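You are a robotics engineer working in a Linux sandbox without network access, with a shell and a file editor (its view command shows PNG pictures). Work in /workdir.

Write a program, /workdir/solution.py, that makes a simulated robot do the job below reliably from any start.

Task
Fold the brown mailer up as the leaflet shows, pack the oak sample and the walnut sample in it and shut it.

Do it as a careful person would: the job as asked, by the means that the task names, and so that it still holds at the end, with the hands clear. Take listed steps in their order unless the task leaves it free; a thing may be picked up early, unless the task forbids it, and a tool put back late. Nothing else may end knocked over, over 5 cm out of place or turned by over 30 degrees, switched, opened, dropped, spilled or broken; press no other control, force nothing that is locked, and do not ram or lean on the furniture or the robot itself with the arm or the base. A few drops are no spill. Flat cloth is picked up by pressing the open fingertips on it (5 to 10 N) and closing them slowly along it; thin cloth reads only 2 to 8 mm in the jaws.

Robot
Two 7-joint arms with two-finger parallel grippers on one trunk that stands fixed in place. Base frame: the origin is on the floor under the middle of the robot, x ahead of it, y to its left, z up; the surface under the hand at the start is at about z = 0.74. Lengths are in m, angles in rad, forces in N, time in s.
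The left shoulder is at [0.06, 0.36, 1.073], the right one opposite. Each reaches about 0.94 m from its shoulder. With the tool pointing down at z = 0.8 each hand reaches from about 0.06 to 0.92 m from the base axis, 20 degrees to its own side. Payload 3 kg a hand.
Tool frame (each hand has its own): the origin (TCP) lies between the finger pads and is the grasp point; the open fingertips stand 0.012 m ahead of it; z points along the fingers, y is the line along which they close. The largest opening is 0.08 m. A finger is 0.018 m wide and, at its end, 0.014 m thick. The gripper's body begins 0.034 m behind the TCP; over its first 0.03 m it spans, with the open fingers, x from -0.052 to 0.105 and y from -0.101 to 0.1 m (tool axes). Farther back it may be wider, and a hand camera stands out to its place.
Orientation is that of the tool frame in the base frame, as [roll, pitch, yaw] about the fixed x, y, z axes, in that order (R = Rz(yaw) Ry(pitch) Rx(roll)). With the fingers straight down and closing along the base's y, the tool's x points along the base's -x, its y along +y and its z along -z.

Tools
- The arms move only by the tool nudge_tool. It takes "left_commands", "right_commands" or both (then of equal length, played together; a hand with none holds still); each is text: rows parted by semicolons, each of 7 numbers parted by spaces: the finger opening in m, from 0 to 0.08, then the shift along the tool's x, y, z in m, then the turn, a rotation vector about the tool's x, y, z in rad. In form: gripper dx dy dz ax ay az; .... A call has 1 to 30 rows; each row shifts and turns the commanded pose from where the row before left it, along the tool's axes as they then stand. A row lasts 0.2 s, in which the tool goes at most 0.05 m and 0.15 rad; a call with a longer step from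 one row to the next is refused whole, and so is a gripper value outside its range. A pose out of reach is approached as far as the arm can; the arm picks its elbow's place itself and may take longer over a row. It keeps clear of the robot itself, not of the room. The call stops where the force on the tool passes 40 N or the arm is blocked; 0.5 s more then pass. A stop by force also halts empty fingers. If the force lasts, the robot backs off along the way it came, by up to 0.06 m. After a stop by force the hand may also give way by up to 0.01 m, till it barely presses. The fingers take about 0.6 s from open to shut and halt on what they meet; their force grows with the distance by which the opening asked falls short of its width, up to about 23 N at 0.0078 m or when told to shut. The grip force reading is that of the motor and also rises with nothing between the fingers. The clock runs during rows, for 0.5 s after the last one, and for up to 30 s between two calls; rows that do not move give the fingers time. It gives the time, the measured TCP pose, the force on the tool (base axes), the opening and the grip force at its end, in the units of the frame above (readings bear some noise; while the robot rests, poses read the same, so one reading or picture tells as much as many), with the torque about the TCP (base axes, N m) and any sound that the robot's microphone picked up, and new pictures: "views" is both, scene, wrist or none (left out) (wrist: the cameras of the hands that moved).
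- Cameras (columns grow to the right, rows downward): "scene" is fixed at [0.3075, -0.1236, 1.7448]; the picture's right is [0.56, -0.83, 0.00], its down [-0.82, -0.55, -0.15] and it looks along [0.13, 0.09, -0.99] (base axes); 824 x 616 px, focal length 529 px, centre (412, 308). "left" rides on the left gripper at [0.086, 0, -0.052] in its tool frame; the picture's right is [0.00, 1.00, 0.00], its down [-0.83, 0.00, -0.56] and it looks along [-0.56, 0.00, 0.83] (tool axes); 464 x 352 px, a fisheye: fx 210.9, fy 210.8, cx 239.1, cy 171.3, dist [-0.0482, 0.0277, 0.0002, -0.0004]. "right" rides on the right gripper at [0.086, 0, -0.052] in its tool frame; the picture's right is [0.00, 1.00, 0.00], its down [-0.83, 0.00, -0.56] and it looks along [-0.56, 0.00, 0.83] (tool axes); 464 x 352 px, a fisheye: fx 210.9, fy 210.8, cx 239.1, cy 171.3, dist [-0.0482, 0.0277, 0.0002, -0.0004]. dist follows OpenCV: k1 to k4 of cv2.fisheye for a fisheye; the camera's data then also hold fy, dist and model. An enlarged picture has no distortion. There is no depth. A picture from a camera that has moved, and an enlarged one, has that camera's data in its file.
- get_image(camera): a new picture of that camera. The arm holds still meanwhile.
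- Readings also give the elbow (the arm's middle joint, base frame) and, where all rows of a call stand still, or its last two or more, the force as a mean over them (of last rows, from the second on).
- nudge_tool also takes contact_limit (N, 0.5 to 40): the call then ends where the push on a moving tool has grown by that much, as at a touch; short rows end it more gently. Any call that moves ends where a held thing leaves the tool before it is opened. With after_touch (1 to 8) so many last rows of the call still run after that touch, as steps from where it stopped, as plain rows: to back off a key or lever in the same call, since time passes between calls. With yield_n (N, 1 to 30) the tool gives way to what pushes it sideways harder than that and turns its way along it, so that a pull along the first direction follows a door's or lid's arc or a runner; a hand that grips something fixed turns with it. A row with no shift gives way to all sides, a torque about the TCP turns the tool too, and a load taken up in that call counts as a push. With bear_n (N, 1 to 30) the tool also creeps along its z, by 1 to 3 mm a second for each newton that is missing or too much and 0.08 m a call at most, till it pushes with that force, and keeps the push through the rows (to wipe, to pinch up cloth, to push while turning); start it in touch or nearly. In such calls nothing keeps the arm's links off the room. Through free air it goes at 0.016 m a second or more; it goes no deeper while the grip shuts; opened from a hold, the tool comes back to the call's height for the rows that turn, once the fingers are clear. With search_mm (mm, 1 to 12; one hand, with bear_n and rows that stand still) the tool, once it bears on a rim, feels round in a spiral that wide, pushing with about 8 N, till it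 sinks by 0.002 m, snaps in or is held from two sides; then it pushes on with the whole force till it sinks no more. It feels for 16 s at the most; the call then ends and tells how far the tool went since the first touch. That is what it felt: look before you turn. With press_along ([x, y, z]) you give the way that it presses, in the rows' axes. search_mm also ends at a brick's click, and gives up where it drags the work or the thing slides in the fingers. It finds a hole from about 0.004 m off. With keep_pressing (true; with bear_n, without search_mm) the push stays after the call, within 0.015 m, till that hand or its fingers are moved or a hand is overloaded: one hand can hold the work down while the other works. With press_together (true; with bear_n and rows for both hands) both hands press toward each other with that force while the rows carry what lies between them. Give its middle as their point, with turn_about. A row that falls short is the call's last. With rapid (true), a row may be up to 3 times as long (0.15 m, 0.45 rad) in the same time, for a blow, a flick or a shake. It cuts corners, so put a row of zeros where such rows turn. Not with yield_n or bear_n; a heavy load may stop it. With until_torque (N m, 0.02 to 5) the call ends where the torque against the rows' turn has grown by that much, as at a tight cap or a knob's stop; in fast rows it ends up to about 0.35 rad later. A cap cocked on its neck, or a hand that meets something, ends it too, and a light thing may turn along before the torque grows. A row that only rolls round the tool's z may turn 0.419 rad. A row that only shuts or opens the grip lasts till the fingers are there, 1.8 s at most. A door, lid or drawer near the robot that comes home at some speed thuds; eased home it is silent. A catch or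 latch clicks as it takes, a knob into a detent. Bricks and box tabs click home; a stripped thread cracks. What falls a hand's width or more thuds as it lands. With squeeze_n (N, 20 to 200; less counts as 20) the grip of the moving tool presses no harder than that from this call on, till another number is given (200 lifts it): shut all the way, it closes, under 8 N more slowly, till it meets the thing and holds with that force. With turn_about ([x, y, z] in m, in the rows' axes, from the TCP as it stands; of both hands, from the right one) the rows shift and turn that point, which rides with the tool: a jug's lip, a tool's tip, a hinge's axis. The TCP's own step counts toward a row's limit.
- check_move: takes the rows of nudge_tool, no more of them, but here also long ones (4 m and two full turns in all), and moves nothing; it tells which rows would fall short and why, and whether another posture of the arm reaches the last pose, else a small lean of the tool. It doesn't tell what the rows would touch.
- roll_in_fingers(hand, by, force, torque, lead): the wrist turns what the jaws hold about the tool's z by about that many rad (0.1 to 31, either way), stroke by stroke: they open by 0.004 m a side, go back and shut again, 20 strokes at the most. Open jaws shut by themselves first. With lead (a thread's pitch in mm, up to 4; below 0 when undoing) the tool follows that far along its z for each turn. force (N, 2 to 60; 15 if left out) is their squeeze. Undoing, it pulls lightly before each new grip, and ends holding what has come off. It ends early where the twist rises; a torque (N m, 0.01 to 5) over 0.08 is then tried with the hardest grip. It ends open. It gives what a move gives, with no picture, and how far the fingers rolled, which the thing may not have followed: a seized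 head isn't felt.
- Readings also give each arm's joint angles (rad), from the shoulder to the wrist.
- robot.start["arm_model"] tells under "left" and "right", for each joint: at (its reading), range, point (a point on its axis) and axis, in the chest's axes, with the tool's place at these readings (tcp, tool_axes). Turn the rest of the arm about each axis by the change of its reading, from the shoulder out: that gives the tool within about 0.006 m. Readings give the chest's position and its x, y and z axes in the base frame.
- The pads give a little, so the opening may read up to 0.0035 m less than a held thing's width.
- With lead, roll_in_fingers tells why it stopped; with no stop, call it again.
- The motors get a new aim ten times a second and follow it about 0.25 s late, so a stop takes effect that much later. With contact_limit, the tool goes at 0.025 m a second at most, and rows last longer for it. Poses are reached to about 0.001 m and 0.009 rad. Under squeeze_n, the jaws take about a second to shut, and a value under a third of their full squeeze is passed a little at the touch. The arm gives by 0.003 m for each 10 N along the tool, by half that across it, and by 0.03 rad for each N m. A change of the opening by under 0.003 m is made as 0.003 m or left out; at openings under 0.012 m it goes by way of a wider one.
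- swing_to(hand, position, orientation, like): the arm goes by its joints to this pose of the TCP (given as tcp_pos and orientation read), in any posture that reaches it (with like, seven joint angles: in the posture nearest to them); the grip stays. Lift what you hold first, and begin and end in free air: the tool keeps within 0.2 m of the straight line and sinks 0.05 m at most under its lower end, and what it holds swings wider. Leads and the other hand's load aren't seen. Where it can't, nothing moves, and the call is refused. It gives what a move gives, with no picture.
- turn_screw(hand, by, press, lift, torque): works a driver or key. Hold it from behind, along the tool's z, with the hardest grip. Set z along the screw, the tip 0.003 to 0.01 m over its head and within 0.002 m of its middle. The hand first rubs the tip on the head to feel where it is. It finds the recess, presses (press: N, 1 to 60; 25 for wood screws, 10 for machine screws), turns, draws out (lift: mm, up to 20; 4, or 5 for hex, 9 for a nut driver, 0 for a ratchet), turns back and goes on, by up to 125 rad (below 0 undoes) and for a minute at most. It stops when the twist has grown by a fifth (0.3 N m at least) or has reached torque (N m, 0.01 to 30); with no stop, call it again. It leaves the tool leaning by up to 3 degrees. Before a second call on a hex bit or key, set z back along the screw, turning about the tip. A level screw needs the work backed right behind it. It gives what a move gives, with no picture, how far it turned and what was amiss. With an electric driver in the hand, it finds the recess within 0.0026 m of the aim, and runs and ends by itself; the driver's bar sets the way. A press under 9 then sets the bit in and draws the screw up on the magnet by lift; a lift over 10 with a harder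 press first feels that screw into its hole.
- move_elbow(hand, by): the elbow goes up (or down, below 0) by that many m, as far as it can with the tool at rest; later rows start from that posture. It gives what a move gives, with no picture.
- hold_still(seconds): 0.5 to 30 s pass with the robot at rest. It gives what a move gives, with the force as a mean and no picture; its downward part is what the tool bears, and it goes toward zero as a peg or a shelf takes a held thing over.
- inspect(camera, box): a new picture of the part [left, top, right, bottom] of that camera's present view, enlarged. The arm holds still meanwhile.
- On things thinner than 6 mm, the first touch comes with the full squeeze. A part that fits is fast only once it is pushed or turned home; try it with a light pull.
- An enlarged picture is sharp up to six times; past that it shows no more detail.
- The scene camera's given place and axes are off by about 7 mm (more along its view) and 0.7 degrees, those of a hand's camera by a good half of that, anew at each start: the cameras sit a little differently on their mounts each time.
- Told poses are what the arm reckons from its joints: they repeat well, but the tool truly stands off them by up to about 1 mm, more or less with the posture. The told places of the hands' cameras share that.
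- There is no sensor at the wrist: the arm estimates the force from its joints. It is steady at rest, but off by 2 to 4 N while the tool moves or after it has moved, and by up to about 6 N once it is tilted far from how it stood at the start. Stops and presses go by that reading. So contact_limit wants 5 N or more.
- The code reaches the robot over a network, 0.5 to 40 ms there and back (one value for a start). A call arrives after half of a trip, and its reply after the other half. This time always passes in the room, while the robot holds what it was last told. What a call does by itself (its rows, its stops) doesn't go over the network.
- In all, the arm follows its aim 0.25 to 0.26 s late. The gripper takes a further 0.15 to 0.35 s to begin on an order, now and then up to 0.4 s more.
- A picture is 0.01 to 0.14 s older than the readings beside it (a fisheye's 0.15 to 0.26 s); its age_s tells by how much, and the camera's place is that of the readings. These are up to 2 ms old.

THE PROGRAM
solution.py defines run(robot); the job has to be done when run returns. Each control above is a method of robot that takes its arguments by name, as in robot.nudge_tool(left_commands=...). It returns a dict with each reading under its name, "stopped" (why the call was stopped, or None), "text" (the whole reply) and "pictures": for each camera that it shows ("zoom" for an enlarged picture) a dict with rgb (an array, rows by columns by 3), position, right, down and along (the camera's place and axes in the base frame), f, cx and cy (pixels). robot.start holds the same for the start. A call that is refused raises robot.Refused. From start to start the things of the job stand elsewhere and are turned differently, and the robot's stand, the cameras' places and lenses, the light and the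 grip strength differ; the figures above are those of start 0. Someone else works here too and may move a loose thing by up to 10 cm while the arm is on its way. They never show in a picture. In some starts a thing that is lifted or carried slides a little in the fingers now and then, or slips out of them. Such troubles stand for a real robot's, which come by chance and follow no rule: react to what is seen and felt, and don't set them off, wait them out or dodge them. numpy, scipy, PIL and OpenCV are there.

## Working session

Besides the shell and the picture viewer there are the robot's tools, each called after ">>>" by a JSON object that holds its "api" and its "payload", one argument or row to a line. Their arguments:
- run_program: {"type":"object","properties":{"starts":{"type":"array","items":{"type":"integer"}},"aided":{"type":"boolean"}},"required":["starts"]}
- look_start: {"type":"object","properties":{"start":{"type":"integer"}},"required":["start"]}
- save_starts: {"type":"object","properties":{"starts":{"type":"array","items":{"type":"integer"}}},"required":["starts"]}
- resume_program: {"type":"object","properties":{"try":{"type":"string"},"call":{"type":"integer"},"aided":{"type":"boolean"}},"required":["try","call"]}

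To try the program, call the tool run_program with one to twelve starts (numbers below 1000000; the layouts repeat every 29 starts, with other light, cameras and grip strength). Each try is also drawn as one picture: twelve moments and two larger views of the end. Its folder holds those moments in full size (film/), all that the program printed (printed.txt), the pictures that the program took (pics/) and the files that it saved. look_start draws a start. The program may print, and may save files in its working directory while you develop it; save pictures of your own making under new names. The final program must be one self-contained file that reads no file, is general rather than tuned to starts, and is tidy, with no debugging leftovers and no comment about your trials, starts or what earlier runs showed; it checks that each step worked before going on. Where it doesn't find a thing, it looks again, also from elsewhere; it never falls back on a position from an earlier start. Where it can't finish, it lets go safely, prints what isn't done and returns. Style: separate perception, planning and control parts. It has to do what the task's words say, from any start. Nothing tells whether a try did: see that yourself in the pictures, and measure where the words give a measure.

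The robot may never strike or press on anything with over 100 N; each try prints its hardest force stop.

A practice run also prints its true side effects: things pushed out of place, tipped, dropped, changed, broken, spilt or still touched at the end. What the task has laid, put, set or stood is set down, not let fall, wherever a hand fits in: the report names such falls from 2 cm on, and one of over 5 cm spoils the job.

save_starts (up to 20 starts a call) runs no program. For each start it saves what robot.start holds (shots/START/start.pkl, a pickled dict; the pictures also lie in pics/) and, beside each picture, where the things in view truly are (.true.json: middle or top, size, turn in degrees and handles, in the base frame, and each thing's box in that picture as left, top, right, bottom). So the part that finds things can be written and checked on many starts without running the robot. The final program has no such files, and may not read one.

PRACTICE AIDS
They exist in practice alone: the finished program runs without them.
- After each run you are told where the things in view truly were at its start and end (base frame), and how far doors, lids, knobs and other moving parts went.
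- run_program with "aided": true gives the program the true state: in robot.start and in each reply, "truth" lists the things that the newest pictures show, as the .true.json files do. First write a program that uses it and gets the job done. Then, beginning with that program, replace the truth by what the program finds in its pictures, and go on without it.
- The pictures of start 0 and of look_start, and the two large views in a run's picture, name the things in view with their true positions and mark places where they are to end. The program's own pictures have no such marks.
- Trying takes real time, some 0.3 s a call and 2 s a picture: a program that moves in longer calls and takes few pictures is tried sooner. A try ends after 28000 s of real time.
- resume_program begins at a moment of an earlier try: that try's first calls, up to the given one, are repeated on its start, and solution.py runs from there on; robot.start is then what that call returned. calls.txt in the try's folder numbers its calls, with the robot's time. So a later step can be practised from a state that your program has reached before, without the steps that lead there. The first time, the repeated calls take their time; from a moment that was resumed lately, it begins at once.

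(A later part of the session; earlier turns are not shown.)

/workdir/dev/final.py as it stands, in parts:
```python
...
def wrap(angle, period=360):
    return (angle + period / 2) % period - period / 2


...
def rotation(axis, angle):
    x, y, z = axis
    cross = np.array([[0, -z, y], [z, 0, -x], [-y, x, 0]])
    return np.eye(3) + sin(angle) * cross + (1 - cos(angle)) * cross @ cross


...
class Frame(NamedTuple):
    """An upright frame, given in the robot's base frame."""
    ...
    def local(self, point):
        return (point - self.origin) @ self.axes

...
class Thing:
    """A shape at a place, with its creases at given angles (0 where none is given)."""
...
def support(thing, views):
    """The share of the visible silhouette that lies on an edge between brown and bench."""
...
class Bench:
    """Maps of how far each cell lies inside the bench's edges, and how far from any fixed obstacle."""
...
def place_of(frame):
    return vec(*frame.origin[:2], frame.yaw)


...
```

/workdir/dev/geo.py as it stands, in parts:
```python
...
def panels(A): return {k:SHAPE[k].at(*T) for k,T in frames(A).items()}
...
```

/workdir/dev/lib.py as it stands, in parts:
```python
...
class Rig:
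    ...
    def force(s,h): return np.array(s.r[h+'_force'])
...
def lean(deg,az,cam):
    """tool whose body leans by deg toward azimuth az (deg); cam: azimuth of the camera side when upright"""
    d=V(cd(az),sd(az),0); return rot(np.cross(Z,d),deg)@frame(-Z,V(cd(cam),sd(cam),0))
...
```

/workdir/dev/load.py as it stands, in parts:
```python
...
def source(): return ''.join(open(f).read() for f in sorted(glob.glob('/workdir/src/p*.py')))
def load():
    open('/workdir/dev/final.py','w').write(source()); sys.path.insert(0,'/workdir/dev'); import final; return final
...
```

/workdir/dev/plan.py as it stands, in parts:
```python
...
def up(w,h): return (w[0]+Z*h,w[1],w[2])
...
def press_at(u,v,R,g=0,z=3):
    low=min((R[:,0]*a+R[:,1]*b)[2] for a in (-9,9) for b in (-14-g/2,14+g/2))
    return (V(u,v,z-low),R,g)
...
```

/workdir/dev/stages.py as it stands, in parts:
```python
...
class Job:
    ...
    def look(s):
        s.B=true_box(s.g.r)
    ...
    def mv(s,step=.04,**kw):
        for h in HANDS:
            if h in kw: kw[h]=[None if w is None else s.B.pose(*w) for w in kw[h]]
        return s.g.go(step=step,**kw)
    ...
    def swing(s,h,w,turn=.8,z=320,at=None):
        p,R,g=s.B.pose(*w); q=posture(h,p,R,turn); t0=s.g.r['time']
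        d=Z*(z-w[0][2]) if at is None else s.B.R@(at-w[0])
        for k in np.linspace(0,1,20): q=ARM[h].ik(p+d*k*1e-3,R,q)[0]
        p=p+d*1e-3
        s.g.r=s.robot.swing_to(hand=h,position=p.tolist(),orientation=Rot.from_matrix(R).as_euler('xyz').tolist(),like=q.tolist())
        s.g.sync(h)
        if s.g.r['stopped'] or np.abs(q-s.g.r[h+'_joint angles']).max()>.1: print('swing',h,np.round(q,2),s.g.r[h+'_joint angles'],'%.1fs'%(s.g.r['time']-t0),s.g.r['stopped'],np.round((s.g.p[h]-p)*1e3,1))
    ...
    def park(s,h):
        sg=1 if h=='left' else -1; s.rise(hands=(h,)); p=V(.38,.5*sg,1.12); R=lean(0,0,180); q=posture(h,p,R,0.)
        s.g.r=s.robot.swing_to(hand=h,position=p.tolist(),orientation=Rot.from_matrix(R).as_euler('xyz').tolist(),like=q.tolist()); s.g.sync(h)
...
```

>>> {"api": "run_program", "payload": {
  "starts": [11],
  "aided": true
}}

```text
start 11: the program ran to its end; ended at 38 s after 17 calls; force stops 0; side effects: none; picture: runs/084_start11/film.png
truly, at the start (base frame, m): brown mailer middle [0.595, 0.181, 0.741], turned 25.0 degrees; oak sample middle [0.459, -0.056, 0.748], turned -164.0 degrees; brown mailer inside top [0.594, 0.184, 0.743], turned 25.0 degrees; walnut sample middle [0.655, -0.041, 0.748], turned -11.0 degrees; end bracket middle [0.575, -0.288, 0.757], turned 5.0 degrees; brown mailer left front ear middle [0.528, 0.054, 0.741], turned to -0.0 degrees (shut 90.0, open 0.0); brown mailer lid middle [0.522, 0.337, 0.741], turned to -0.0 degrees (shut 90.0, open 0.0); chain link middle [0.463, -0.375, 0.757], turned 0.0 degrees; brown mailer back wall middle [0.558, 0.26, 0.741], turned to -0.0 degrees (shut 90.0, open 0.0); brown mailer right lid wing middle [0.616, 0.382, 0.741], turned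 to 0.0 degrees (shut 90.0, open 0.0); brown mailer tuck flap middle [0.487, 0.411, 0.741], turned to -0.0 degrees (shut 90.0, open 0.0); brown mailer right back ear middle [0.663, 0.307, 0.741], turned to 0.0 degrees (shut 90.0, open 0.0); brown mailer left lid wing middle [0.427, 0.293, 0.741], turned to 0.0 degrees (shut 90.0, open 0.0); brown mailer left back ear middle [0.455, 0.209, 0.741], turned to 0.0 degrees (shut 90.0, open 0.0); brown mailer left inner wall middle [0.422, 0.099, 0.741], turned to 0.0 degrees (shut 90.0, open 0.0); brown mailer left wall top middle [0.452, 0.114, 0.741], turned to 0.0 degrees (shut 90.0, open 0.0)
truly, at the end (base frame, m): brown mailer middle [0.517, 0.211, 0.742], turned -43.0 degrees; oak sample middle [0.459, -0.056, 0.748], turned -164.0 degrees; brown mailer inside top [0.52, 0.214, 0.743], turned -43.0 degrees; walnut sample middle [0.655, -0.041, 0.748], turned -11.0 degrees; brown mailer left inner wall middle [0.378, 0.342, 0.742], turned to 0.0 degrees (shut 90.0, open 0.0); brown mailer left wall top middle [0.402, 0.319, 0.742], turned to -0.0 degrees (shut 90.0, open 0.0); brown mailer left outer wall middle [0.427, 0.296, 0.742], turned to -0.0 degrees (shut 90.0, open 0.0); brown mailer left front ear middle [0.375, 0.227, 0.742], turned to 0.0 degrees (shut 90.0, open 0.0); brown mailer left back ear middle [0.492, 0.352, 0.742], turned to 0.0 degrees (shut 90.0, open 0.0); brown mailer left lid wing middle [0.56, 0.408, 0.742], turned to 0.0 degrees (shut 90.0, open 0.0); brown mailer front wall middle [0.458, 0.148, 0.742], turned to 0.0 degrees (shut 90.0, open 0.0); brown mailer back wall middle [0.577, 0.274, 0.742], turned to -0.0 degrees (shut 90.0, open 0.0); brown mailer lid middle [0.635, 0.336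, 0.742], turned to 0.0 degrees (shut 90.0, open 0.0); brown mailer right outer wall middle [0.607, 0.126, 0.742], turned to 0.0 degrees (shut 90.0, open 0.0); brown mailer tuck flap middle [0.692, 0.395, 0.742], turned to -0.0 degrees (shut 90.0, open 0.0); brown mailer right front ear middle [0.542, 0.069, 0.742], turned to 0.0 degrees (shut 90.0, open 0.0)
truly, parts that move: brown mailer left front ear turns from 90 (shut) to 0 (open) degrees: -0 at the start, -0 to -0 on the way, 0 at the end; brown mailer lid turns from 90 (shut) to 0 (open) degrees: -0 at the start, -0 to -0 on the way, 0 at the end; brown mailer back wall turns from 90 (shut) to 0 (open) degrees: -0 at the start, -0 to -0 on the way, -0 at the end; brown mailer right lid wing turns from 90 (shut) to 0 (open) degrees: 0 at the start, 0 to 0 on the way, 0 at the end; brown mailer tuck flap turns from 90 (shut) to 0 (open) degrees: -0 at the start, -0 to -0 on the way, -0 at the end; brown mailer right back ear turns from 90 (shut) to 0 (open) degrees: 0 at the start, 0 to 0 on the way, 0 at the end; brown mailer left lid wing turns from 90 (shut) to 0 (open) degrees: 0 at the start, 0 to 0 on the way, 0 at the end; brown mailer left back ear turns from 90 (shut) to 0 (open) degrees: 0 at the start, 0 to 0 on the way, 0 at the end
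[0.5954 0.1806 0.7403] 25.168406187149273
press 8 11
down t10 l[-190 -1 3] F[ 0 1 12] @[0 1] -0/0
end t14 l[-188 -3 2] F[ 2 -6 15] @[ 2 24] 15/0
drag t16 l[-190 -1 123] F[2 0 0] r[ 129 -690 367] F[0 0 0] @[ 2 25] 15/0
[0.5649 0.2016 0.7403] -10.140870989247082
press 10 10
down t22 l[ 1 253 3] F[-2 -2 10] @[0 0] 0/0
end t27 l[ 0 255 2] F[-2 0 8] @[58 23] 27/0
drag t28 l[ 1 254 123] F[ 1 0 -2] r[ 599 -441 367] F[-1 0 0] @[57 22] 27/0
[0.5724 0.1869 0.7403] -38.26514892947614
press 13 13
down t34 l[-190 -1 2] F[-1 -2 13] @[0 0] 0/0
end t37 l[-187 0 3] F[ 5 -1 11] @[15 13] 3/0
drag t38 l[-190 -1 122] F[ 2 -1 0] r[ 433 -576 367] F[0 0 1] @[14 14] 3/0
[0.517  0.2108 0.7403] -43.40604374563825
```

```bash
cd /workdir; cat > solution.py <<'E'
import sys; sys.path.insert(0,'/workdir/dev')
from stages import *
def drag(s,H,dy,d,n=12,step=.008,h='left',swing=False):
    B0=s.B; c=B0.pt(0,50,0)
    if swing: s.swing(h,H,.3,z=150)
    s.mv(**{h:[up(H,20),up(H,4)]}); s.mv(**{h:[up(H,-n/3.3)]},step=.003); p,R=s.g.p[h],s.g.R[h]; f=s.g.force(h)
    k=int(max(np.linalg.norm(d)/step,abs(np.radians(dy))*.2/step,3)); ts=np.linspace(0,1,k+1)[1:]
    s.g.go(**{h:[(c+rot(Z,dy*t)@(p-c)+d*t,rot(Z,dy*t)@R) for t in ts]}); B1=Box(c+rot(Z,dy)@(B0.o-c)+d,B0.yaw+dy); s.B=B1; f1=s.g.force(h); s.mv(**{h:[up(H,10),up(H,30)]},views='scene'); s.look()
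    print('n',n,'step',step,'dy',dy,'d',d*1e3,'F',f,f1,'slip',B1.loc(s.B.pt(*H[0]))-H[0],'yaw err %.1f'%(s.B.yaw-B1.yaw))
def run(robot):
    s=Job(robot); s.rise=lambda *a,**k:None; print(s.B.o,s.B.yaw); s.park('right'); s.g.strict=False
    H=(V(-190,0,3),lean(0,0,0),70); d=V(-.06,0,0)
    drag(s,H,0,d,5,swing=True); drag(s,H,0,-d,5,.03); drag(s,H,0,d,20); drag(s,H,0,-d,12,.03)
    drag(s,H,0,V(-.045,.045,0),12,.008)
    drag(s,H,-25,0*d,6,.025)
    H=(V(-190,0,3),lean(0,0,0),0); drag(s,H,0,d,10); drag(s,H,-20,-d,10)
    H=press_at(-190,0,lean(20,180,0),70); drag(s,H,0,d,10); drag(s,H,-25,-d,10)
E
```

```text
(no output)
```

>>> {"api": "run_program", "payload": {
  "starts": [11],
  "aided": true
}}

```text
start 11: the program ran to its end; ended at 58 s after 42 calls; force stops 2, the hardest at 40 N; side effects: none; picture: runs/085_start11/film.png
truly, at the start (base frame, m): brown mailer middle [0.595, 0.181, 0.741], turned 25.0 degrees; oak sample middle [0.459, -0.056, 0.748], turned -164.0 degrees; brown mailer inside top [0.594, 0.184, 0.743], turned 25.0 degrees; walnut sample middle [0.655, -0.041, 0.748], turned -11.0 degrees; end bracket middle [0.575, -0.288, 0.757], turned 5.0 degrees; brown mailer left front ear middle [0.528, 0.054, 0.741], turned to -0.0 degrees (shut 90.0, open 0.0); brown mailer lid middle [0.522, 0.337, 0.741], turned to -0.0 degrees (shut 90.0, open 0.0); chain link middle [0.463, -0.375, 0.757], turned 0.0 degrees; brown mailer back wall middle [0.558, 0.26, 0.741], turned to -0.0 degrees (shut 90.0, open 0.0); brown mailer right lid wing middle [0.616, 0.382, 0.741], turned to 0.0 degrees (shut 90.0, open 0.0); brown mailer tuck flap middle [0.487, 0.411, 0.741], turned to -0.0 degrees (shut 90.0, open 0.0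); brown mailer right back ear middle [0.663, 0.307, 0.741], turned to 0.0 degrees (shut 90.0, open 0.0); brown mailer left lid wing middle [0.427, 0.293, 0.741], turned to 0.0 degrees (shut 90.0, open 0.0); brown mailer left back ear middle [0.455, 0.209, 0.741], turned to 0.0 degrees (shut 90.0, open 0.0); brown mailer left inner wall middle [0.422, 0.099, 0.741], turned to 0.0 degrees (shut 90.0, open 0.0); brown mailer left wall top middle [0.452, 0.114, 0.741], turned to 0.0 degrees (shut 90.0, open 0.0)
truly, at the end (base frame, m): brown mailer middle [0.537, 0.23, 0.742], turned -20.0 degrees; oak sample middle [0.459, -0.056, 0.748], turned -164.0 degrees; brown mailer inside top [0.539, 0.234, 0.743], turned -20.0 degrees; walnut sample middle [0.655, -0.041, 0.748], turned -11.0 degrees; brown mailer left inner wall middle [0.357, 0.294, 0.742], turned to 0.0 degrees (shut 90.0, open 0.0); brown mailer left wall top middle [0.389, 0.283, 0.742], turned to -0.0 degrees (shut 90.0, open 0.0); brown mailer left outer wall middle [0.421, 0.271, 0.742], turned to 0.0 degrees (shut 90.0, open 0.0); brown mailer left back ear middle [0.458, 0.349, 0.742], turned to 0.0 degrees (shut 90.0, open 0.0); brown mailer left front ear middle [0.401, 0.188, 0.742], turned to 0.0 degrees (shut 90.0, open 0.0); brown mailer left lid wing middle [0.497, 0.428, 0.742], turned to 0.0 degrees (shut 90.0, open 0.0); brown mailer back wall middle [0.567, 0.312, 0.742], turned to -0.0 degrees (shut 90.0, open 0.0); brown mailer front wall middle [0.508, 0.148, 0.742], turned to 0.2 degrees (shut 90.0, open 0.0); brown mailer lid middle [0.595, 0.393, 0.742], turned to 0.0 degrees (shut 90.0, open 0.0); brown mailer tuck flap middle [0.622, 0.47, 0.742], turned to 0.0 degrees (shut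 90.0, open 0.0); brown mailer right back ear middle [0.674, 0.272, 0.742], turned to 0.3 degrees (shut 90.0, open 0.0); brown mailer right outer wall middle [0.654, 0.189, 0.742], turned to 0.2 degrees (shut 90.0, open 0.0)
truly, parts that move: brown mailer left front ear turns from 90 (shut) to 0 (open) degrees: -0 at the start, -0 to -0 on the way, 0 at the end; brown mailer lid turns from 90 (shut) to 0 (open) degrees: -0 at the start, -0 to 0.2 on the way, 0 at the end; brown mailer back wall turns from 90 (shut) to 0 (open) degrees: -0 at the start, -0.3 to 0.5 on the way, -0 at the end; brown mailer right lid wing turns from 90 (shut) to 0 (open) degrees: 0 at the start, 0 to 0 on the way, 0 at the end; brown mailer tuck flap turns from 90 (shut) to 0 (open) degrees: -0 at the start, -0 to -0 on the way, 0 at the end; brown mailer right back ear turns from 90 (shut) to 0 (open) degrees: 0 at the start, 0 to 0.3 on the way, 0.3 at the end; brown mailer left lid wing turns from 90 (shut) to 0 (open) degrees: 0 at the start, 0 to 0 on the way, 0 at the end; brown mailer left back ear turns from 90 (shut) to 0 (open) degrees: 0 at the start, 0 to 0 on the way, 0 at the end
[0.5954 0.1806 0.7403] 25.168406187149273
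n 5 step 0.008 dy 0 d [-60.   0.   0.] F [ 1.4 -0.9  3.6] [1.2 0.  2.3] slip [ 27.9343 -16.0884   0.    ] yaw err -1.9
STOP stopped in row 3 (left hand): the force on the tool passed its limit at 40 N (the readings are from after the 
n 5 step 0.03 dy 0 d [60. -0. -0.] F [-0.4 -0.5  4.7] [-1.1 -0.8  1. ] slip [-48.1541  19.9978   0.    ] yaw err 0.4
n 20 step 0.008 dy 0 d [-60.   0.   0.] F [-2.6 -0.2 14.9] [ 6.1 -0.3 11.7] slip [ 5.564  -5.7855  0.    ] yaw err -1.9
STOP stopped in row 2 (left hand): the force on the tool passed its limit at 40 N (the readings are from after the 
n 12 step 0.03 dy 0 d [60. -0. -0.] F [-2.3  1.8 10.6] [ 0.2 -1.9  0.8] slip [-52.5824  20.7754   0.    ] yaw err 0.1
n 12 step 0.008 dy 0 d [-45.  45.   0.] F [-0.1  0.6  9.6] [ 1.3 -4.1  6.8] slip [ 0.0609 -6.7642  0.    ] yaw err -5.1
n 6 step 0.025 dy -25 d [-0.  0.  0.] F [-0.3  1.2  3.5] [ 1.3 -0.6  0.3] slip [ 19.1882 -47.5575   0.    ] yaw err 18.5
n 10 step 0.008 dy 0 d [-60.   0.   0.] F [ 0.4 -0.2  1.2] [ 1.4 -1.2  1. ] slip [49.6351 -8.3224  0.    ] yaw err -1.1
n 10 step 0.008 dy -20 d [60. -0. -0.] F [ 0.8 -0.3  1.7] [-1.2 -1.4  7.3] slip [-1.6901 -4.1632  0.    ] yaw err 7.8
n 10 step 0.008 dy 0 d [-60.   0.   0.] F [-0.3 -0.4  2.4] [ 0.5  0.5 -0.5] slip [50.3104  2.2005 -0.    ] yaw err -0.1
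n 10 step 0.008 dy -25 d [60. -0. -0.] F [-0.3 -1.4  0.4] [-0.3 -3.7  5.9] slip [-10.5664 -24.6589  -0.    ] yaw err 8.5
```

```bash
cd /workdir; cat > dev/harness.py <<'E'


# ---------------------------------------------------------------- development harness
import pickle, time, sys, os
np.set_printoptions(precision=1, suppress=True, linewidth=200)
OPT = dict(oracle=False, until=None, resume=None, dump=True, hook=None)
#OPTIONS
T0 = time.time()
class Proxy:
    def __init__(s, robot):
        s.r = robot; s.start = robot.start; s.Refused = robot.Refused; s.n = 0; s.truth = {}; s.t = 0; s.note(robot.start)
    def note(s, r):
        t = r.get('truth') or []
        if isinstance(t, dict): t = t.get('things', t)
        for a in t: s.truth[a['name']] = dict(a, n=s.n)
        s.t = r.get('time', s.t)
    def __getattr__(s, k):
        f = getattr(s.r, k)
        def g(**kw):
            r = f(**kw); s.n += 1; s.note(r)
            if r.get('stopped'): print('   stop', s.n, r['stopped'][:120])
            odd = [l for l in r['text'].split('\n') if not l.startswith(('time', 'left_', 'right_', 'chest', 'left joints', 'right joints', 'truth', 'stops so', 'stopped'))]
            if odd and k != 'get_image' and not r.get('stopped'): print('   note', s.n, ' | '.join(odd)[:200])
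            return r
        return g
    def angles(s, age=99999):
        return {k[13:].replace('lid wing', 'wing'): a['now'] for k, a in s.truth.items() if 'now' in a and 'mailer' in k and s.n - a['n'] <= age}
    def frame(s):
        m = s.truth.get('brown mailer')
        if not m: return None
        a = [(0, 0)]; b = [m['centre'][:2]]
        for k, p in MAILER.panels.items():
            t = s.truth.get('brown mailer ' + k.replace(' wing', ' lid wing'))
            if t and s.n - t['n'] < 3 and p.pivot and (p.parent == 'base' or t['pivot'][2] < .7425):
                v = {'ear': 87.8 * np.sign(p.outline[0][1]), 'ing': 170.8}.get(k[-3:], p.pivot[1]); a.append((p.pivot[0], v)); b.append(t['pivot'][:2])
        a = np.array(a, float); b = np.array(b) * 1e3; yaw = m['yaw']
        if len(a) > 2:
            A = a - a.mean(0); B = b - b.mean(0); yaw = np.degrees(np.arctan2((A[:, 0] * B[:, 1] - A[:, 1] * B[:, 0]).sum(), (A * B).sum()))
        return Frame(vec(*(b.mean(0) - rotation(Z, yaw)[:2, :2] @ a.mean(0)), 740.3), yaw)
def short(k): return k if k == 'lid' else ''.join(w[0] for w in k.split())
def pack(views): return [({k: v for k, v in w.picture.items() if k != 'truth'}, w.camera.mount.copy(), w.camera.tint.copy()) for w in views]
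def run(robot):
    P = Proxy(robot)
    if OPT['resume']:
        S = pickle.load(open(OPT['resume'], 'rb')); P.start = {**S['start'], **robot.start}; P.n = S['n']; P.truth = S['truth']
    job = Job(P); sc = job.scene; cur = ['']; skip = 0
    if OPT['resume']:
        skip = S['index']; sc.mailer = Thing(MAILER, Frame(*S['frame']), S['angles']); sc.samples = [Thing(SAMPLE, Frame(*f)) for f in S['samples']]
        for h in HANDS: sc.cameras[h].mount, sc.cameras[h].tint = S['cams'][h]; job.rig.aim[h] = Way(*S['aim'][h])
        job.bench = Bench.__new__(Bench); job.bench.__dict__.update(S['bench']); job.__dict__.update(S['job'])
    look = sc.look
    def logged_look(hands=HANDS):
        v = look(hands); f = P.frame()
        if OPT['dump']: pickle.dump(dict(views=pack(v), truth=dict(P.truth), n=P.n, frame=f and tuple(f), angles=P.angles(), fresh=P.angles(2), step=cur[0], est=(tuple(sc.mailer.frame), sc.mailer.angles)), open('look_%03d.pkl' % P.n, 'wb'))
        return v
    sc.look = logged_look
    def err():
        f = P.frame()
        return '' if f is None else 'err %s %.1f' % (f.local(sc.mailer.frame.origin), wrap(sc.mailer.frame.yaw - f.yaw))
    fm = sc.follow_mailer
    def logged_follow(views, *a, **k):
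        ok = fm(views, *a, **k); print('   follow', P.n, ok, 'sup %.2f' % support(sc.mailer, views), err()); return ok
    sc.follow_mailer = logged_follow
    rd = sc.read
    def logged_read(views, hinge, *a, **k):
        got = rd(views, hinge, *a, **k); true = P.angles().get(hinge)
        print('   read', hinge, '%.0f' % got, 'true', true, '' if hinge in P.angles(2) else '(old)')
        if OPT['oracle'] and hinge in P.angles(2): sc.expect({hinge: true}); return true
        return got
    sc.read = logged_read
    steps = list(job.steps()); job.steps = lambda: steps[skip:]; att = job.attempt; index = [skip]
    def logged_attempt(title, *a):
        cur[0] = title; ok = att(title, *a); index[0] += 1
        print('%s n%d t%.0f real%.0f %s at %s %s |' % (title, P.n, P.t, time.time() - T0, ok, place_of(sc.mailer.frame), err()), ' '.join('%s=%.0f' % (short(k), a) for k, a in sorted(P.angles().items()) if abs(a) > 1))
        if title == 'find the things': print('   places', job.flat_place, job.box_place, [place_of(s.frame) for s in sc.samples])
        if title.startswith('calib'): print('   mounts', *[c.mount * (1, 1, 1, 1e3, 1e3, 1e3) for c in sc.cameras.values()], 'z', sc.height)
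        sys.stdout.flush()
        if ok: pickle.dump(dict(start={k: P.start[k] for k in ('arm_model', 'chest axes', 'chest position')}, n=P.n, truth=P.truth, index=index[0], frame=tuple(sc.mailer.frame), angles=sc.mailer.angles,
            samples=[tuple(s.frame) for s in sc.samples], cams={h: (c.mount, c.tint) for h, c in sc.cameras.items()}, aim={h: tuple(w) for h, w in job.rig.aim.items()}, bench=job.bench.__dict__,
            job={k: v for k, v in job.__dict__.items() if isinstance(v, (int, float, bool, np.ndarray, list, set, dict))}), open('state_%03d.pkl' % P.n, 'wb'))
        if OPT['until'] and title.startswith(OPT['until']): raise SystemExit
        return ok
    job.attempt = logged_attempt
    if OPT['hook']: OPT['hook'](job, P)
    try: job.run()
    except SystemExit: pass
E
cat > dev/build.py <<'E'
import sys; sys.path.insert(0,'/workdir/dev'); import load
# build.py final | build.py "python statements that set OPT"
a=sys.argv[1] if len(sys.argv)>1 else ''
s=load.source()
if a!='final': s+=open('/workdir/dev/harness.py').read().replace('#OPTIONS',a)
compile(s,'solution.py','exec'); open('/workdir/solution.py','w').write(s); print(len(s.splitlines()),'lines')
E
python3 dev/build.py "OPT.update(oracle=True,until='calib')"; python3 -m pyflakes solution.py 2>&1 | head
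```

```text
1779 lines
python3.13: No module named pyflakes
```

>>> {"api": "run_program", "payload": {
  "starts": [11],
  "aided": true
}}

```text
start 11: the program ran to its end; ended at 187 s after 153 calls; force stops 0; side effects: none; picture: runs/086_start11/film.png
truly, at the start (base frame, m): brown mailer middle [0.595, 0.181, 0.741], turned 25.0 degrees; oak sample middle [0.459, -0.056, 0.748], turned -164.0 degrees; brown mailer inside top [0.594, 0.184, 0.743], turned 25.0 degrees; walnut sample middle [0.655, -0.041, 0.748], turned -11.0 degrees; end bracket middle [0.575, -0.288, 0.757], turned 5.0 degrees; brown mailer left front ear middle [0.528, 0.054, 0.741], turned to -0.0 degrees (shut 90.0, open 0.0); brown mailer lid middle [0.522, 0.337, 0.741], turned to -0.0 degrees (shut 90.0, open 0.0); chain link middle [0.463, -0.375, 0.757], turned 0.0 degrees; brown mailer back wall middle [0.558, 0.26, 0.741], turned to -0.0 degrees (shut 90.0, open 0.0); brown mailer right lid wing middle [0.616, 0.382, 0.741], turned to 0.0 degrees (shut 90.0, open 0.0); brown mailer tuck flap middle [0.487, 0.411, 0.741], turned to -0.0 degrees (shut 90.0, open 0.0); brown mailer right back ear middle [0.663, 0.307, 0.741], turned to 0.0 degrees (shut 90.0, open 0.0); brown mailer left lid wing middle [0.427, 0.293, 0.741], turned to 0.0 degrees (shut 90.0, open 0.0); brown mailer left back ear middle [0.455, 0.209, 0.741], turned to 0.0 degrees (shut 90.0, open 0.0); brown mailer left inner wall middle [0.422, 0.099, 0.741], turned to 0.0 degrees (shut 90.0, open 0.0); brown mailer left wall top middle [0.452, 0.114, 0.741], turned to 0.0 degrees (shut 90.0, open 0.0)
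truly, at the end (base frame, m): brown mailer middle [0.595, 0.181, 0.741], turned 25.0 degrees; oak sample middle [0.424, -0.219, 0.748], turned -164.0 degrees; brown mailer inside top [0.594, 0.184, 0.743], turned 25.0 degrees; walnut sample middle [0.779, -0.109, 0.748], turned -12.0 degrees; brown mailer left lid wing middle [0.427, 0.293, 0.741], turned to 0.0 degrees (shut 90.0, open 0.0); brown mailer lid middle [0.522, 0.337, 0.741], turned to -0.0 degrees (shut 90.0, open 0.0); brown mailer left back ear middle [0.455, 0.209, 0.741], turned to 0.0 degrees (shut 90.0, open 0.0); brown mailer back wall middle [0.558, 0.26, 0.741], turned to -0.0 degrees (shut 90.0, open 0.0); brown mailer tuck flap middle [0.487, 0.411, 0.741], turned to -0.0 degrees (shut 90.0, open 0.0); brown mailer left outer wall middle [0.483, 0.128, 0.741], turned to -0.0 degrees (shut 90.0, open 0.0); end bracket middle [0.575, -0.288, 0.757], turned 5.0 degrees; brown mailer right lid wing middle [0.616, 0.382, 0.741], turned to 0.0 degrees (shut 90.0, open 0.0); brown mailer left wall top middle [0.452, 0.114, 0.741], turned to 0.0 degrees (shut 90.0, open 0.0); brown mailer left front ear middle [0.528, 0.054, 0.741], turned to -0.0 degrees (shut 90.0, open 0.0); brown mailer left inner wall middle [0.422, 0.099, 0.741], turned to 0.0 degrees (shut 90.0, open 0.0); brown mailer right back ear middle [0.663, 0.307, 0.741], turned to 0.0 degrees (shut 90.0, open 0.0)
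truly, parts that move: brown mailer left front ear turns from 90 (shut) to 0 (open) degrees: -0 at the start, -0 to -0 on the way, -0 at the end; brown mailer lid turns from 90 (shut) to 0 (open) degrees: -0 at the start, -0 to -0 on the way, -0 at the end; brown mailer back wall turns from 90 (shut) to 0 (open) degrees: -0 at the start, -0 to -0 on the way, -0 at the end; brown mailer right lid wing turns from 90 (shut) to 0 (open) degrees: 0 at the start, 0 to 0 on the way, 0 at the end; brown mailer tuck flap turns from 90 (shut) to 0 (open) degrees: -0 at the start, -0 to -0 on the way, -0 at the end; brown mailer right back ear turns from 90 (shut) to 0 (open) degrees: 0 at the start, 0 to 0 on the way, 0 at the end; brown mailer left lid wing turns from 90 (shut) to 0 (open) degrees: 0 at the start, 0 to 0 on the way, 0 at the end; brown mailer left back ear turns from 90 (shut) to 0 (open) degrees: 0 at the start, 0 to 0 on the way, 0 at the end
   follow 6 True sup 0.98 err [-3.8  0.3 -0.3] -0.0
find the things n6 t5 real9 True at [591.8 179.3  25.1] err [-3.8  0.3 -0.3] -0.0 | 
   places [470. 120. -84.] [520.  60. -92.] [array([455.7, -60.6,  16. ]), array([653.8, -43.1, 168.8])]
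Could not make room on the bench: the sample has moved
Could not make room on the bench: the sample has moved
make room on the bench n97 t103 real131 True at [591.4 179.2  25.2] err [-4.1  0.4 -0.3] 0.0 | 
   follow 103 False sup 0.44 err [-4.1  0.4 -0.3] 0.0
Could not lay the blank in place: the mailer has moved
   follow 117 False sup 0.50 err [-3.8  0.5 -0.3] 0.0
Could not lay the blank in place: the mailer has moved
   follow 131 False sup 0.45 err [-4.   0.6 -0.3] 0.0
Could not lay the blank in place: the mailer has moved
   follow 145 False sup 0.46 err [-3.9  0.3 -0.3] 0.0
Could not lay the blank in place: the mailer has moved
lay the blank in place n153 t187 real224 False at [591.5 179.2  25.2] err [-4.1  0.4 -0.3] -0.0 | 
Not done: lay the blank in place; calibrate the cameras; fold the front wall; raise the tuck flap's edge; fold the back wall; fold the right ears; fold the left ears; roll the right wall in; roll the left wall in; pack the first sample; pack the second sample; fold the right wing; fold the left wing; shut the lid
```

```bash
cd /workdir; wc -l src/*.py dev/harness.py; cat src/p0*.py
```

```text
  257 src/p0_geometry.py
  200 src/p1_perception.py
    5 src/p2_hinges.py
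   70 src/p2b_scene.py
  244 src/p3_paths.py
  230 src/p4_places.py
  225 src/p5_control.py
  462 src/p6_job.py
   86 dev/harness.py
 1779 total
"""Fold a one-piece mailer, pack two wood samples in it and shut it.

Lengths are in mm and angles in degrees, except in what is said to the robot.
The mailer's frame has its origin on the bench under the middle of the base panel;
u points to the right, v toward the lid and z up.
"""
from functools import partial
from typing import NamedTuple

import cv2
import numpy as np
from scipy.spatial.transform import Rotation

HANDS = ("left", "right")
X, Y, Z = np.eye(3)


class Trouble(Exception):
    """A step did not work."""


# ======================================================================================
# Geometry
# ======================================================================================

def vec(*values):
    return np.array(values, float)


def unit(v):
    return v / np.maximum(np.linalg.norm(v, axis=-1, keepdims=True), 1e-9)


def dot(a, b):
    return (a * b).sum(-1)


def sin(angle):
    return np.sin(np.radians(angle))


def cos(angle):
    return np.cos(np.radians(angle))


def wrap(angle, period=360):
    return (angle + period / 2) % period - period / 2


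def heading(azimuth):
    return vec(cos(azimuth), sin(azimuth), 0)


def rotation(axis, angle):
    x, y, z = axis
    cross = np.array([[0, -z, y], [z, 0, -x], [-y, x, 0]])
    return np.eye(3) + sin(angle) * cross + (1 - cos(angle)) * cross @ cross


def turn_between(a, b):
    """The rotation vector (rad, in a's axes) that takes the axes a to the axes b."""
    return Rotation.from_matrix(a.T @ b).as_rotvec()


def span(first, last, step):
    """Even steps of at most the given size, both ends included."""
    return np.linspace(first, last, int(np.ceil(abs(last - first) / step)) + 1)


def lattice(*axes):
    return np.stack(np.meshgrid(*axes, indexing="ij"), -1).astype(float)


class Way(NamedTuple):
    """A hand's pose: the point between the fingertips, the tool's axes and the jaws' gap."""
    tip: np.ndarray
    axes: np.ndarray
    gap: float

    def shifted(self, u=0, v=0, z=0):
        return self._replace(tip=self.tip + (u, v, z))

    def up(self, z):
        return self.shifted(z=z)

    def back(self, distance):
        return self._replace(tip=self.tip - distance * self.axes[:, 2])

    def grip(self, gap):
        return self._replace(gap=gap)

    def on_side(self, side):
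        """The pose itself for side 1, its mirror image about u = 0 for side -1."""
        mirror = vec(side, 1, 1)
        return Way(self.tip * mirror, mirror[:, None] * self.axes * (1, side, 1), self.gap)


class Frame(NamedTuple):
    """An upright frame, given in the robot's base frame."""
    origin: np.ndarray
    yaw: float

    @property
    def axes(self):
        return rotation(Z, self.yaw)

    def point(self, local):
        return self.origin + np.asarray(local, float) @ self.axes.T

    def local(self, point):
        return (point - self.origin) @ self.axes

    def out(self, way):
        return Way(self.point(way.tip), self.axes @ way.axes, way.gap)

    def into(self, way):
        return Way(self.local(way.tip), self.axes.T @ way.axes, way.gap)

    def distance(self, other):
        return np.linalg.norm(self.origin[:2] - other.origin[:2])


# ======================================================================================
# Models of the mailer and the samples
# ======================================================================================

class Panel(NamedTuple):
    """A convex slab as it lies in the flat, with the crease that joins it to its parent."""
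    outline: list
    parent: str = None
    pivot: tuple = None
    axis: np.ndarray = None


class Shape:
    """Slabs of one thickness, with points along their rims and on their faces."""

    def __init__(self, panels, thickness, spacing):
        self.panels, self.names, self.thickness = panels, list(panels), thickness
        sides = max(len(panel.outline) for panel in panels.values())
        planes, rim, face = [], [], []
        for index, panel in enumerate(panels.values()):
            corners = np.array([(u, v, thickness / 2) for u, v in panel.outline], float)
            edges = np.roll(corners, -1, 0) - corners
            normals = unit(np.cross(edges, Z))
            normals *= np.sign(dot(normals, corners - corners.mean(0)))[:, None]
            bounds = np.c_[normals, dot(normals, corners)]
            planes.append([*np.resize(bounds, (sides, 4)), (0, 0, 1, thickness), (0, 0, -1, 0)])
            for corner, edge, normal in zip(corners, edges, normals):
                count = max(1, round(np.linalg.norm(edge) / spacing))
                rim += [(index, *corner + edge * (i + .5) / count, *normal) for i in range(count)]
            low, high = corners.min(0) + 4, corners.max(0) - 4
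            grid = lattice(*(span(low[i], high[i], 2 * spacing) for i in (0, 1)), [thickness / 2])
            face += [(index, *p) for p in grid.reshape(-1, 3) if (normals @ p - bounds[:, 3]).max() < -2]
        rim, face = np.array(rim), np.array(face)
        self.planes = np.array(planes)
        self.rim_panel, self.rim, self.rim_normal = rim[:, 0].astype(int), rim[:, 1:4], rim[:, 4:]
        self.face_panel, self.face = face[:, 0].astype(int), face[:, 1:]

    def carried_by(self, hinge):
        """Which panels turn with this hinge."""
        carried = {}
        for name, panel in self.panels.items():
            carried[name] = name == hinge or carried.get(panel.parent, False)
        return np.array(list(carried.values()))


class Thing:
    """A shape at a place, with its creases at given angles (0 where none is given)."""

    def __init__(self, shape, frame, angles=()):
        self.shape, self.frame, self.angles = shape, frame, dict(angles)
        axes, origins = {None: frame.axes}, {None: frame.origin}
        for name, panel in shape.panels.items():
            axes[name], origins[name] = axes[panel.parent], origins[panel.parent]
            if self.angles.get(name):
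                turn, pivot = rotation(panel.axis, self.angles[name]), vec(*panel.pivot, shape.thickness / 2)
                origins[name] = origins[name] + axes[name] @ (pivot - turn @ pivot)
                axes[name] = axes[name] @ turn
        self.axes = np.array([axes[name] for name in shape.names])
        self.origins = np.array([origins[name] for name in shape.names])

    def at(self, frame):
        return Thing(self.shape, frame, self.angles)

    def folded(self, angles):
        return Thing(self.shape, self.frame, {**self.angles, **angles})

    def angle(self, hinge):
        return self.angles.get(hinge, 0)

    def turned(self, panels, vectors):
        return np.einsum("nij,nj->ni", self.axes[panels], vectors)

    def placed(self, panels, points):
        return self.turned(panels, points) + self.origins[panels]

    def rim(self):
        return self.placed(self.shape.rim_panel, self.shape.rim)

    def face(self):
        return self.placed(self.shape.face_panel, self.shape.face)

    def hinge(self, name):
        """A point on the crease and its direction."""
        index, panel = self.shape.names.index(name), self.shape.panels[name]
        pivot = vec(*panel.pivot, self.shape.thickness / 2)
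        return self.axes[index] @ pivot + self.origins[index], self.axes[index] @ panel.axis

    def first_hit(self, eye, points):
        """Where each line of sight first meets the thing: 1 at its point, infinity if nowhere."""
        normals = np.einsum("kij,kmj->kmi", self.axes, self.shape.planes[..., :3])
        height = self.shape.planes[..., 3] + dot(normals, (self.origins - eye)[:, None])
        rate = np.einsum("kmi,ni->nkm", normals, points - eye, optimize=True) + 1e-9
        crossing = height / rate
        enter = np.where(rate < 0, crossing, 0).max(-1)
        leave = np.where(rate > 0, crossing, np.inf).min(-1)
        return np.where(enter < leave, enter, np.inf).min(-1)


def rectangle(us, vs):
    return [(us[0], vs[0]), (us[1], vs[0]), (us[1], vs[1]), (us[0], vs[1])]


def mailer_panels():
    def flipped(outline, u, v=1):
        return [(a * u, b * v) for a, b in outline]

    ear = [(89.8, 114.5), (116.3, 112.7), (141.6, 98.3), (141.6, 63), (138, 58.7), (89.8, 58.5)]
    wing = [(82, 119), (89.7, 120.7), (96, 123), (106.8, 130.6), (116, 140), (133, 165.4), (133, 201.3), (82, 220)]
    tuck = [(77, 227.1), (77, 257), (75.6, 267), (71, 274), (63.5, 279), (55, 281)]
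    inner = [(161.1, 53.2), (161.1, -53.2), (218.8, -50.3), (218.8, 50.3)]
    tab = [(218.8, 17.5), (222, 20.5), (222, 38), (218.8, 41)]
    panels = {
        "base": Panel(rectangle((-93.3, 93.3), (-56.5, 56.5))),
        "front wall": Panel(rectangle((-89.7, 89.7), (-116.8, -56.5)), "base", (0, -56.5), -X),
        "back wall": Panel(rectangle((-89.7, 89.7), (56.5, 117.5)), "base", (0, 56.5), X),
        "lid": Panel(rectangle((-82.4, 82.4), (117.5, 227.1)), "back wall", (0, 117.5), X),
        "tuck flap": Panel(tuck + flipped(tuck, -1)[::-1], "lid", (0, 227.1), X),
    }
    for side, word in ((-1, "left"), (1, "right")):
        for name, outline, parent, crease in (
                ("front ear", flipped(ear, 1, -1), "front wall", 89.8),
                ("back ear", ear, "back wall", 89.8),
                ("wing", wing, "lid", 82),
                ("outer wall", rectangle((93.3, 154.3), (-57.6, 57.6)), "base", 93.3),
                ("wall top", rectangle((154.3, 161.1), (-53.5, 53.5)), f"{word} outer wall", 154.3),
                ("inner wall", inner, f"{word} wall top", 161.1),
                ("back tab", tab, f"{word} inner wall", 218.8),
                ("front tab", flipped(tab, 1, -1), f"{word} inner wall", 218.8)):
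            panels[f"{word} {name}"] = Panel(flipped(outline, side), parent, (crease * side, 0), -Y * side)
    return panels


CARD = 3
MAILER = Shape(mailer_panels(), CARD, 8)
SAMPLE = Shape({"block": Panel(rectangle((-47.5, 47.5), (-25, 25)))}, 17, 4)
```

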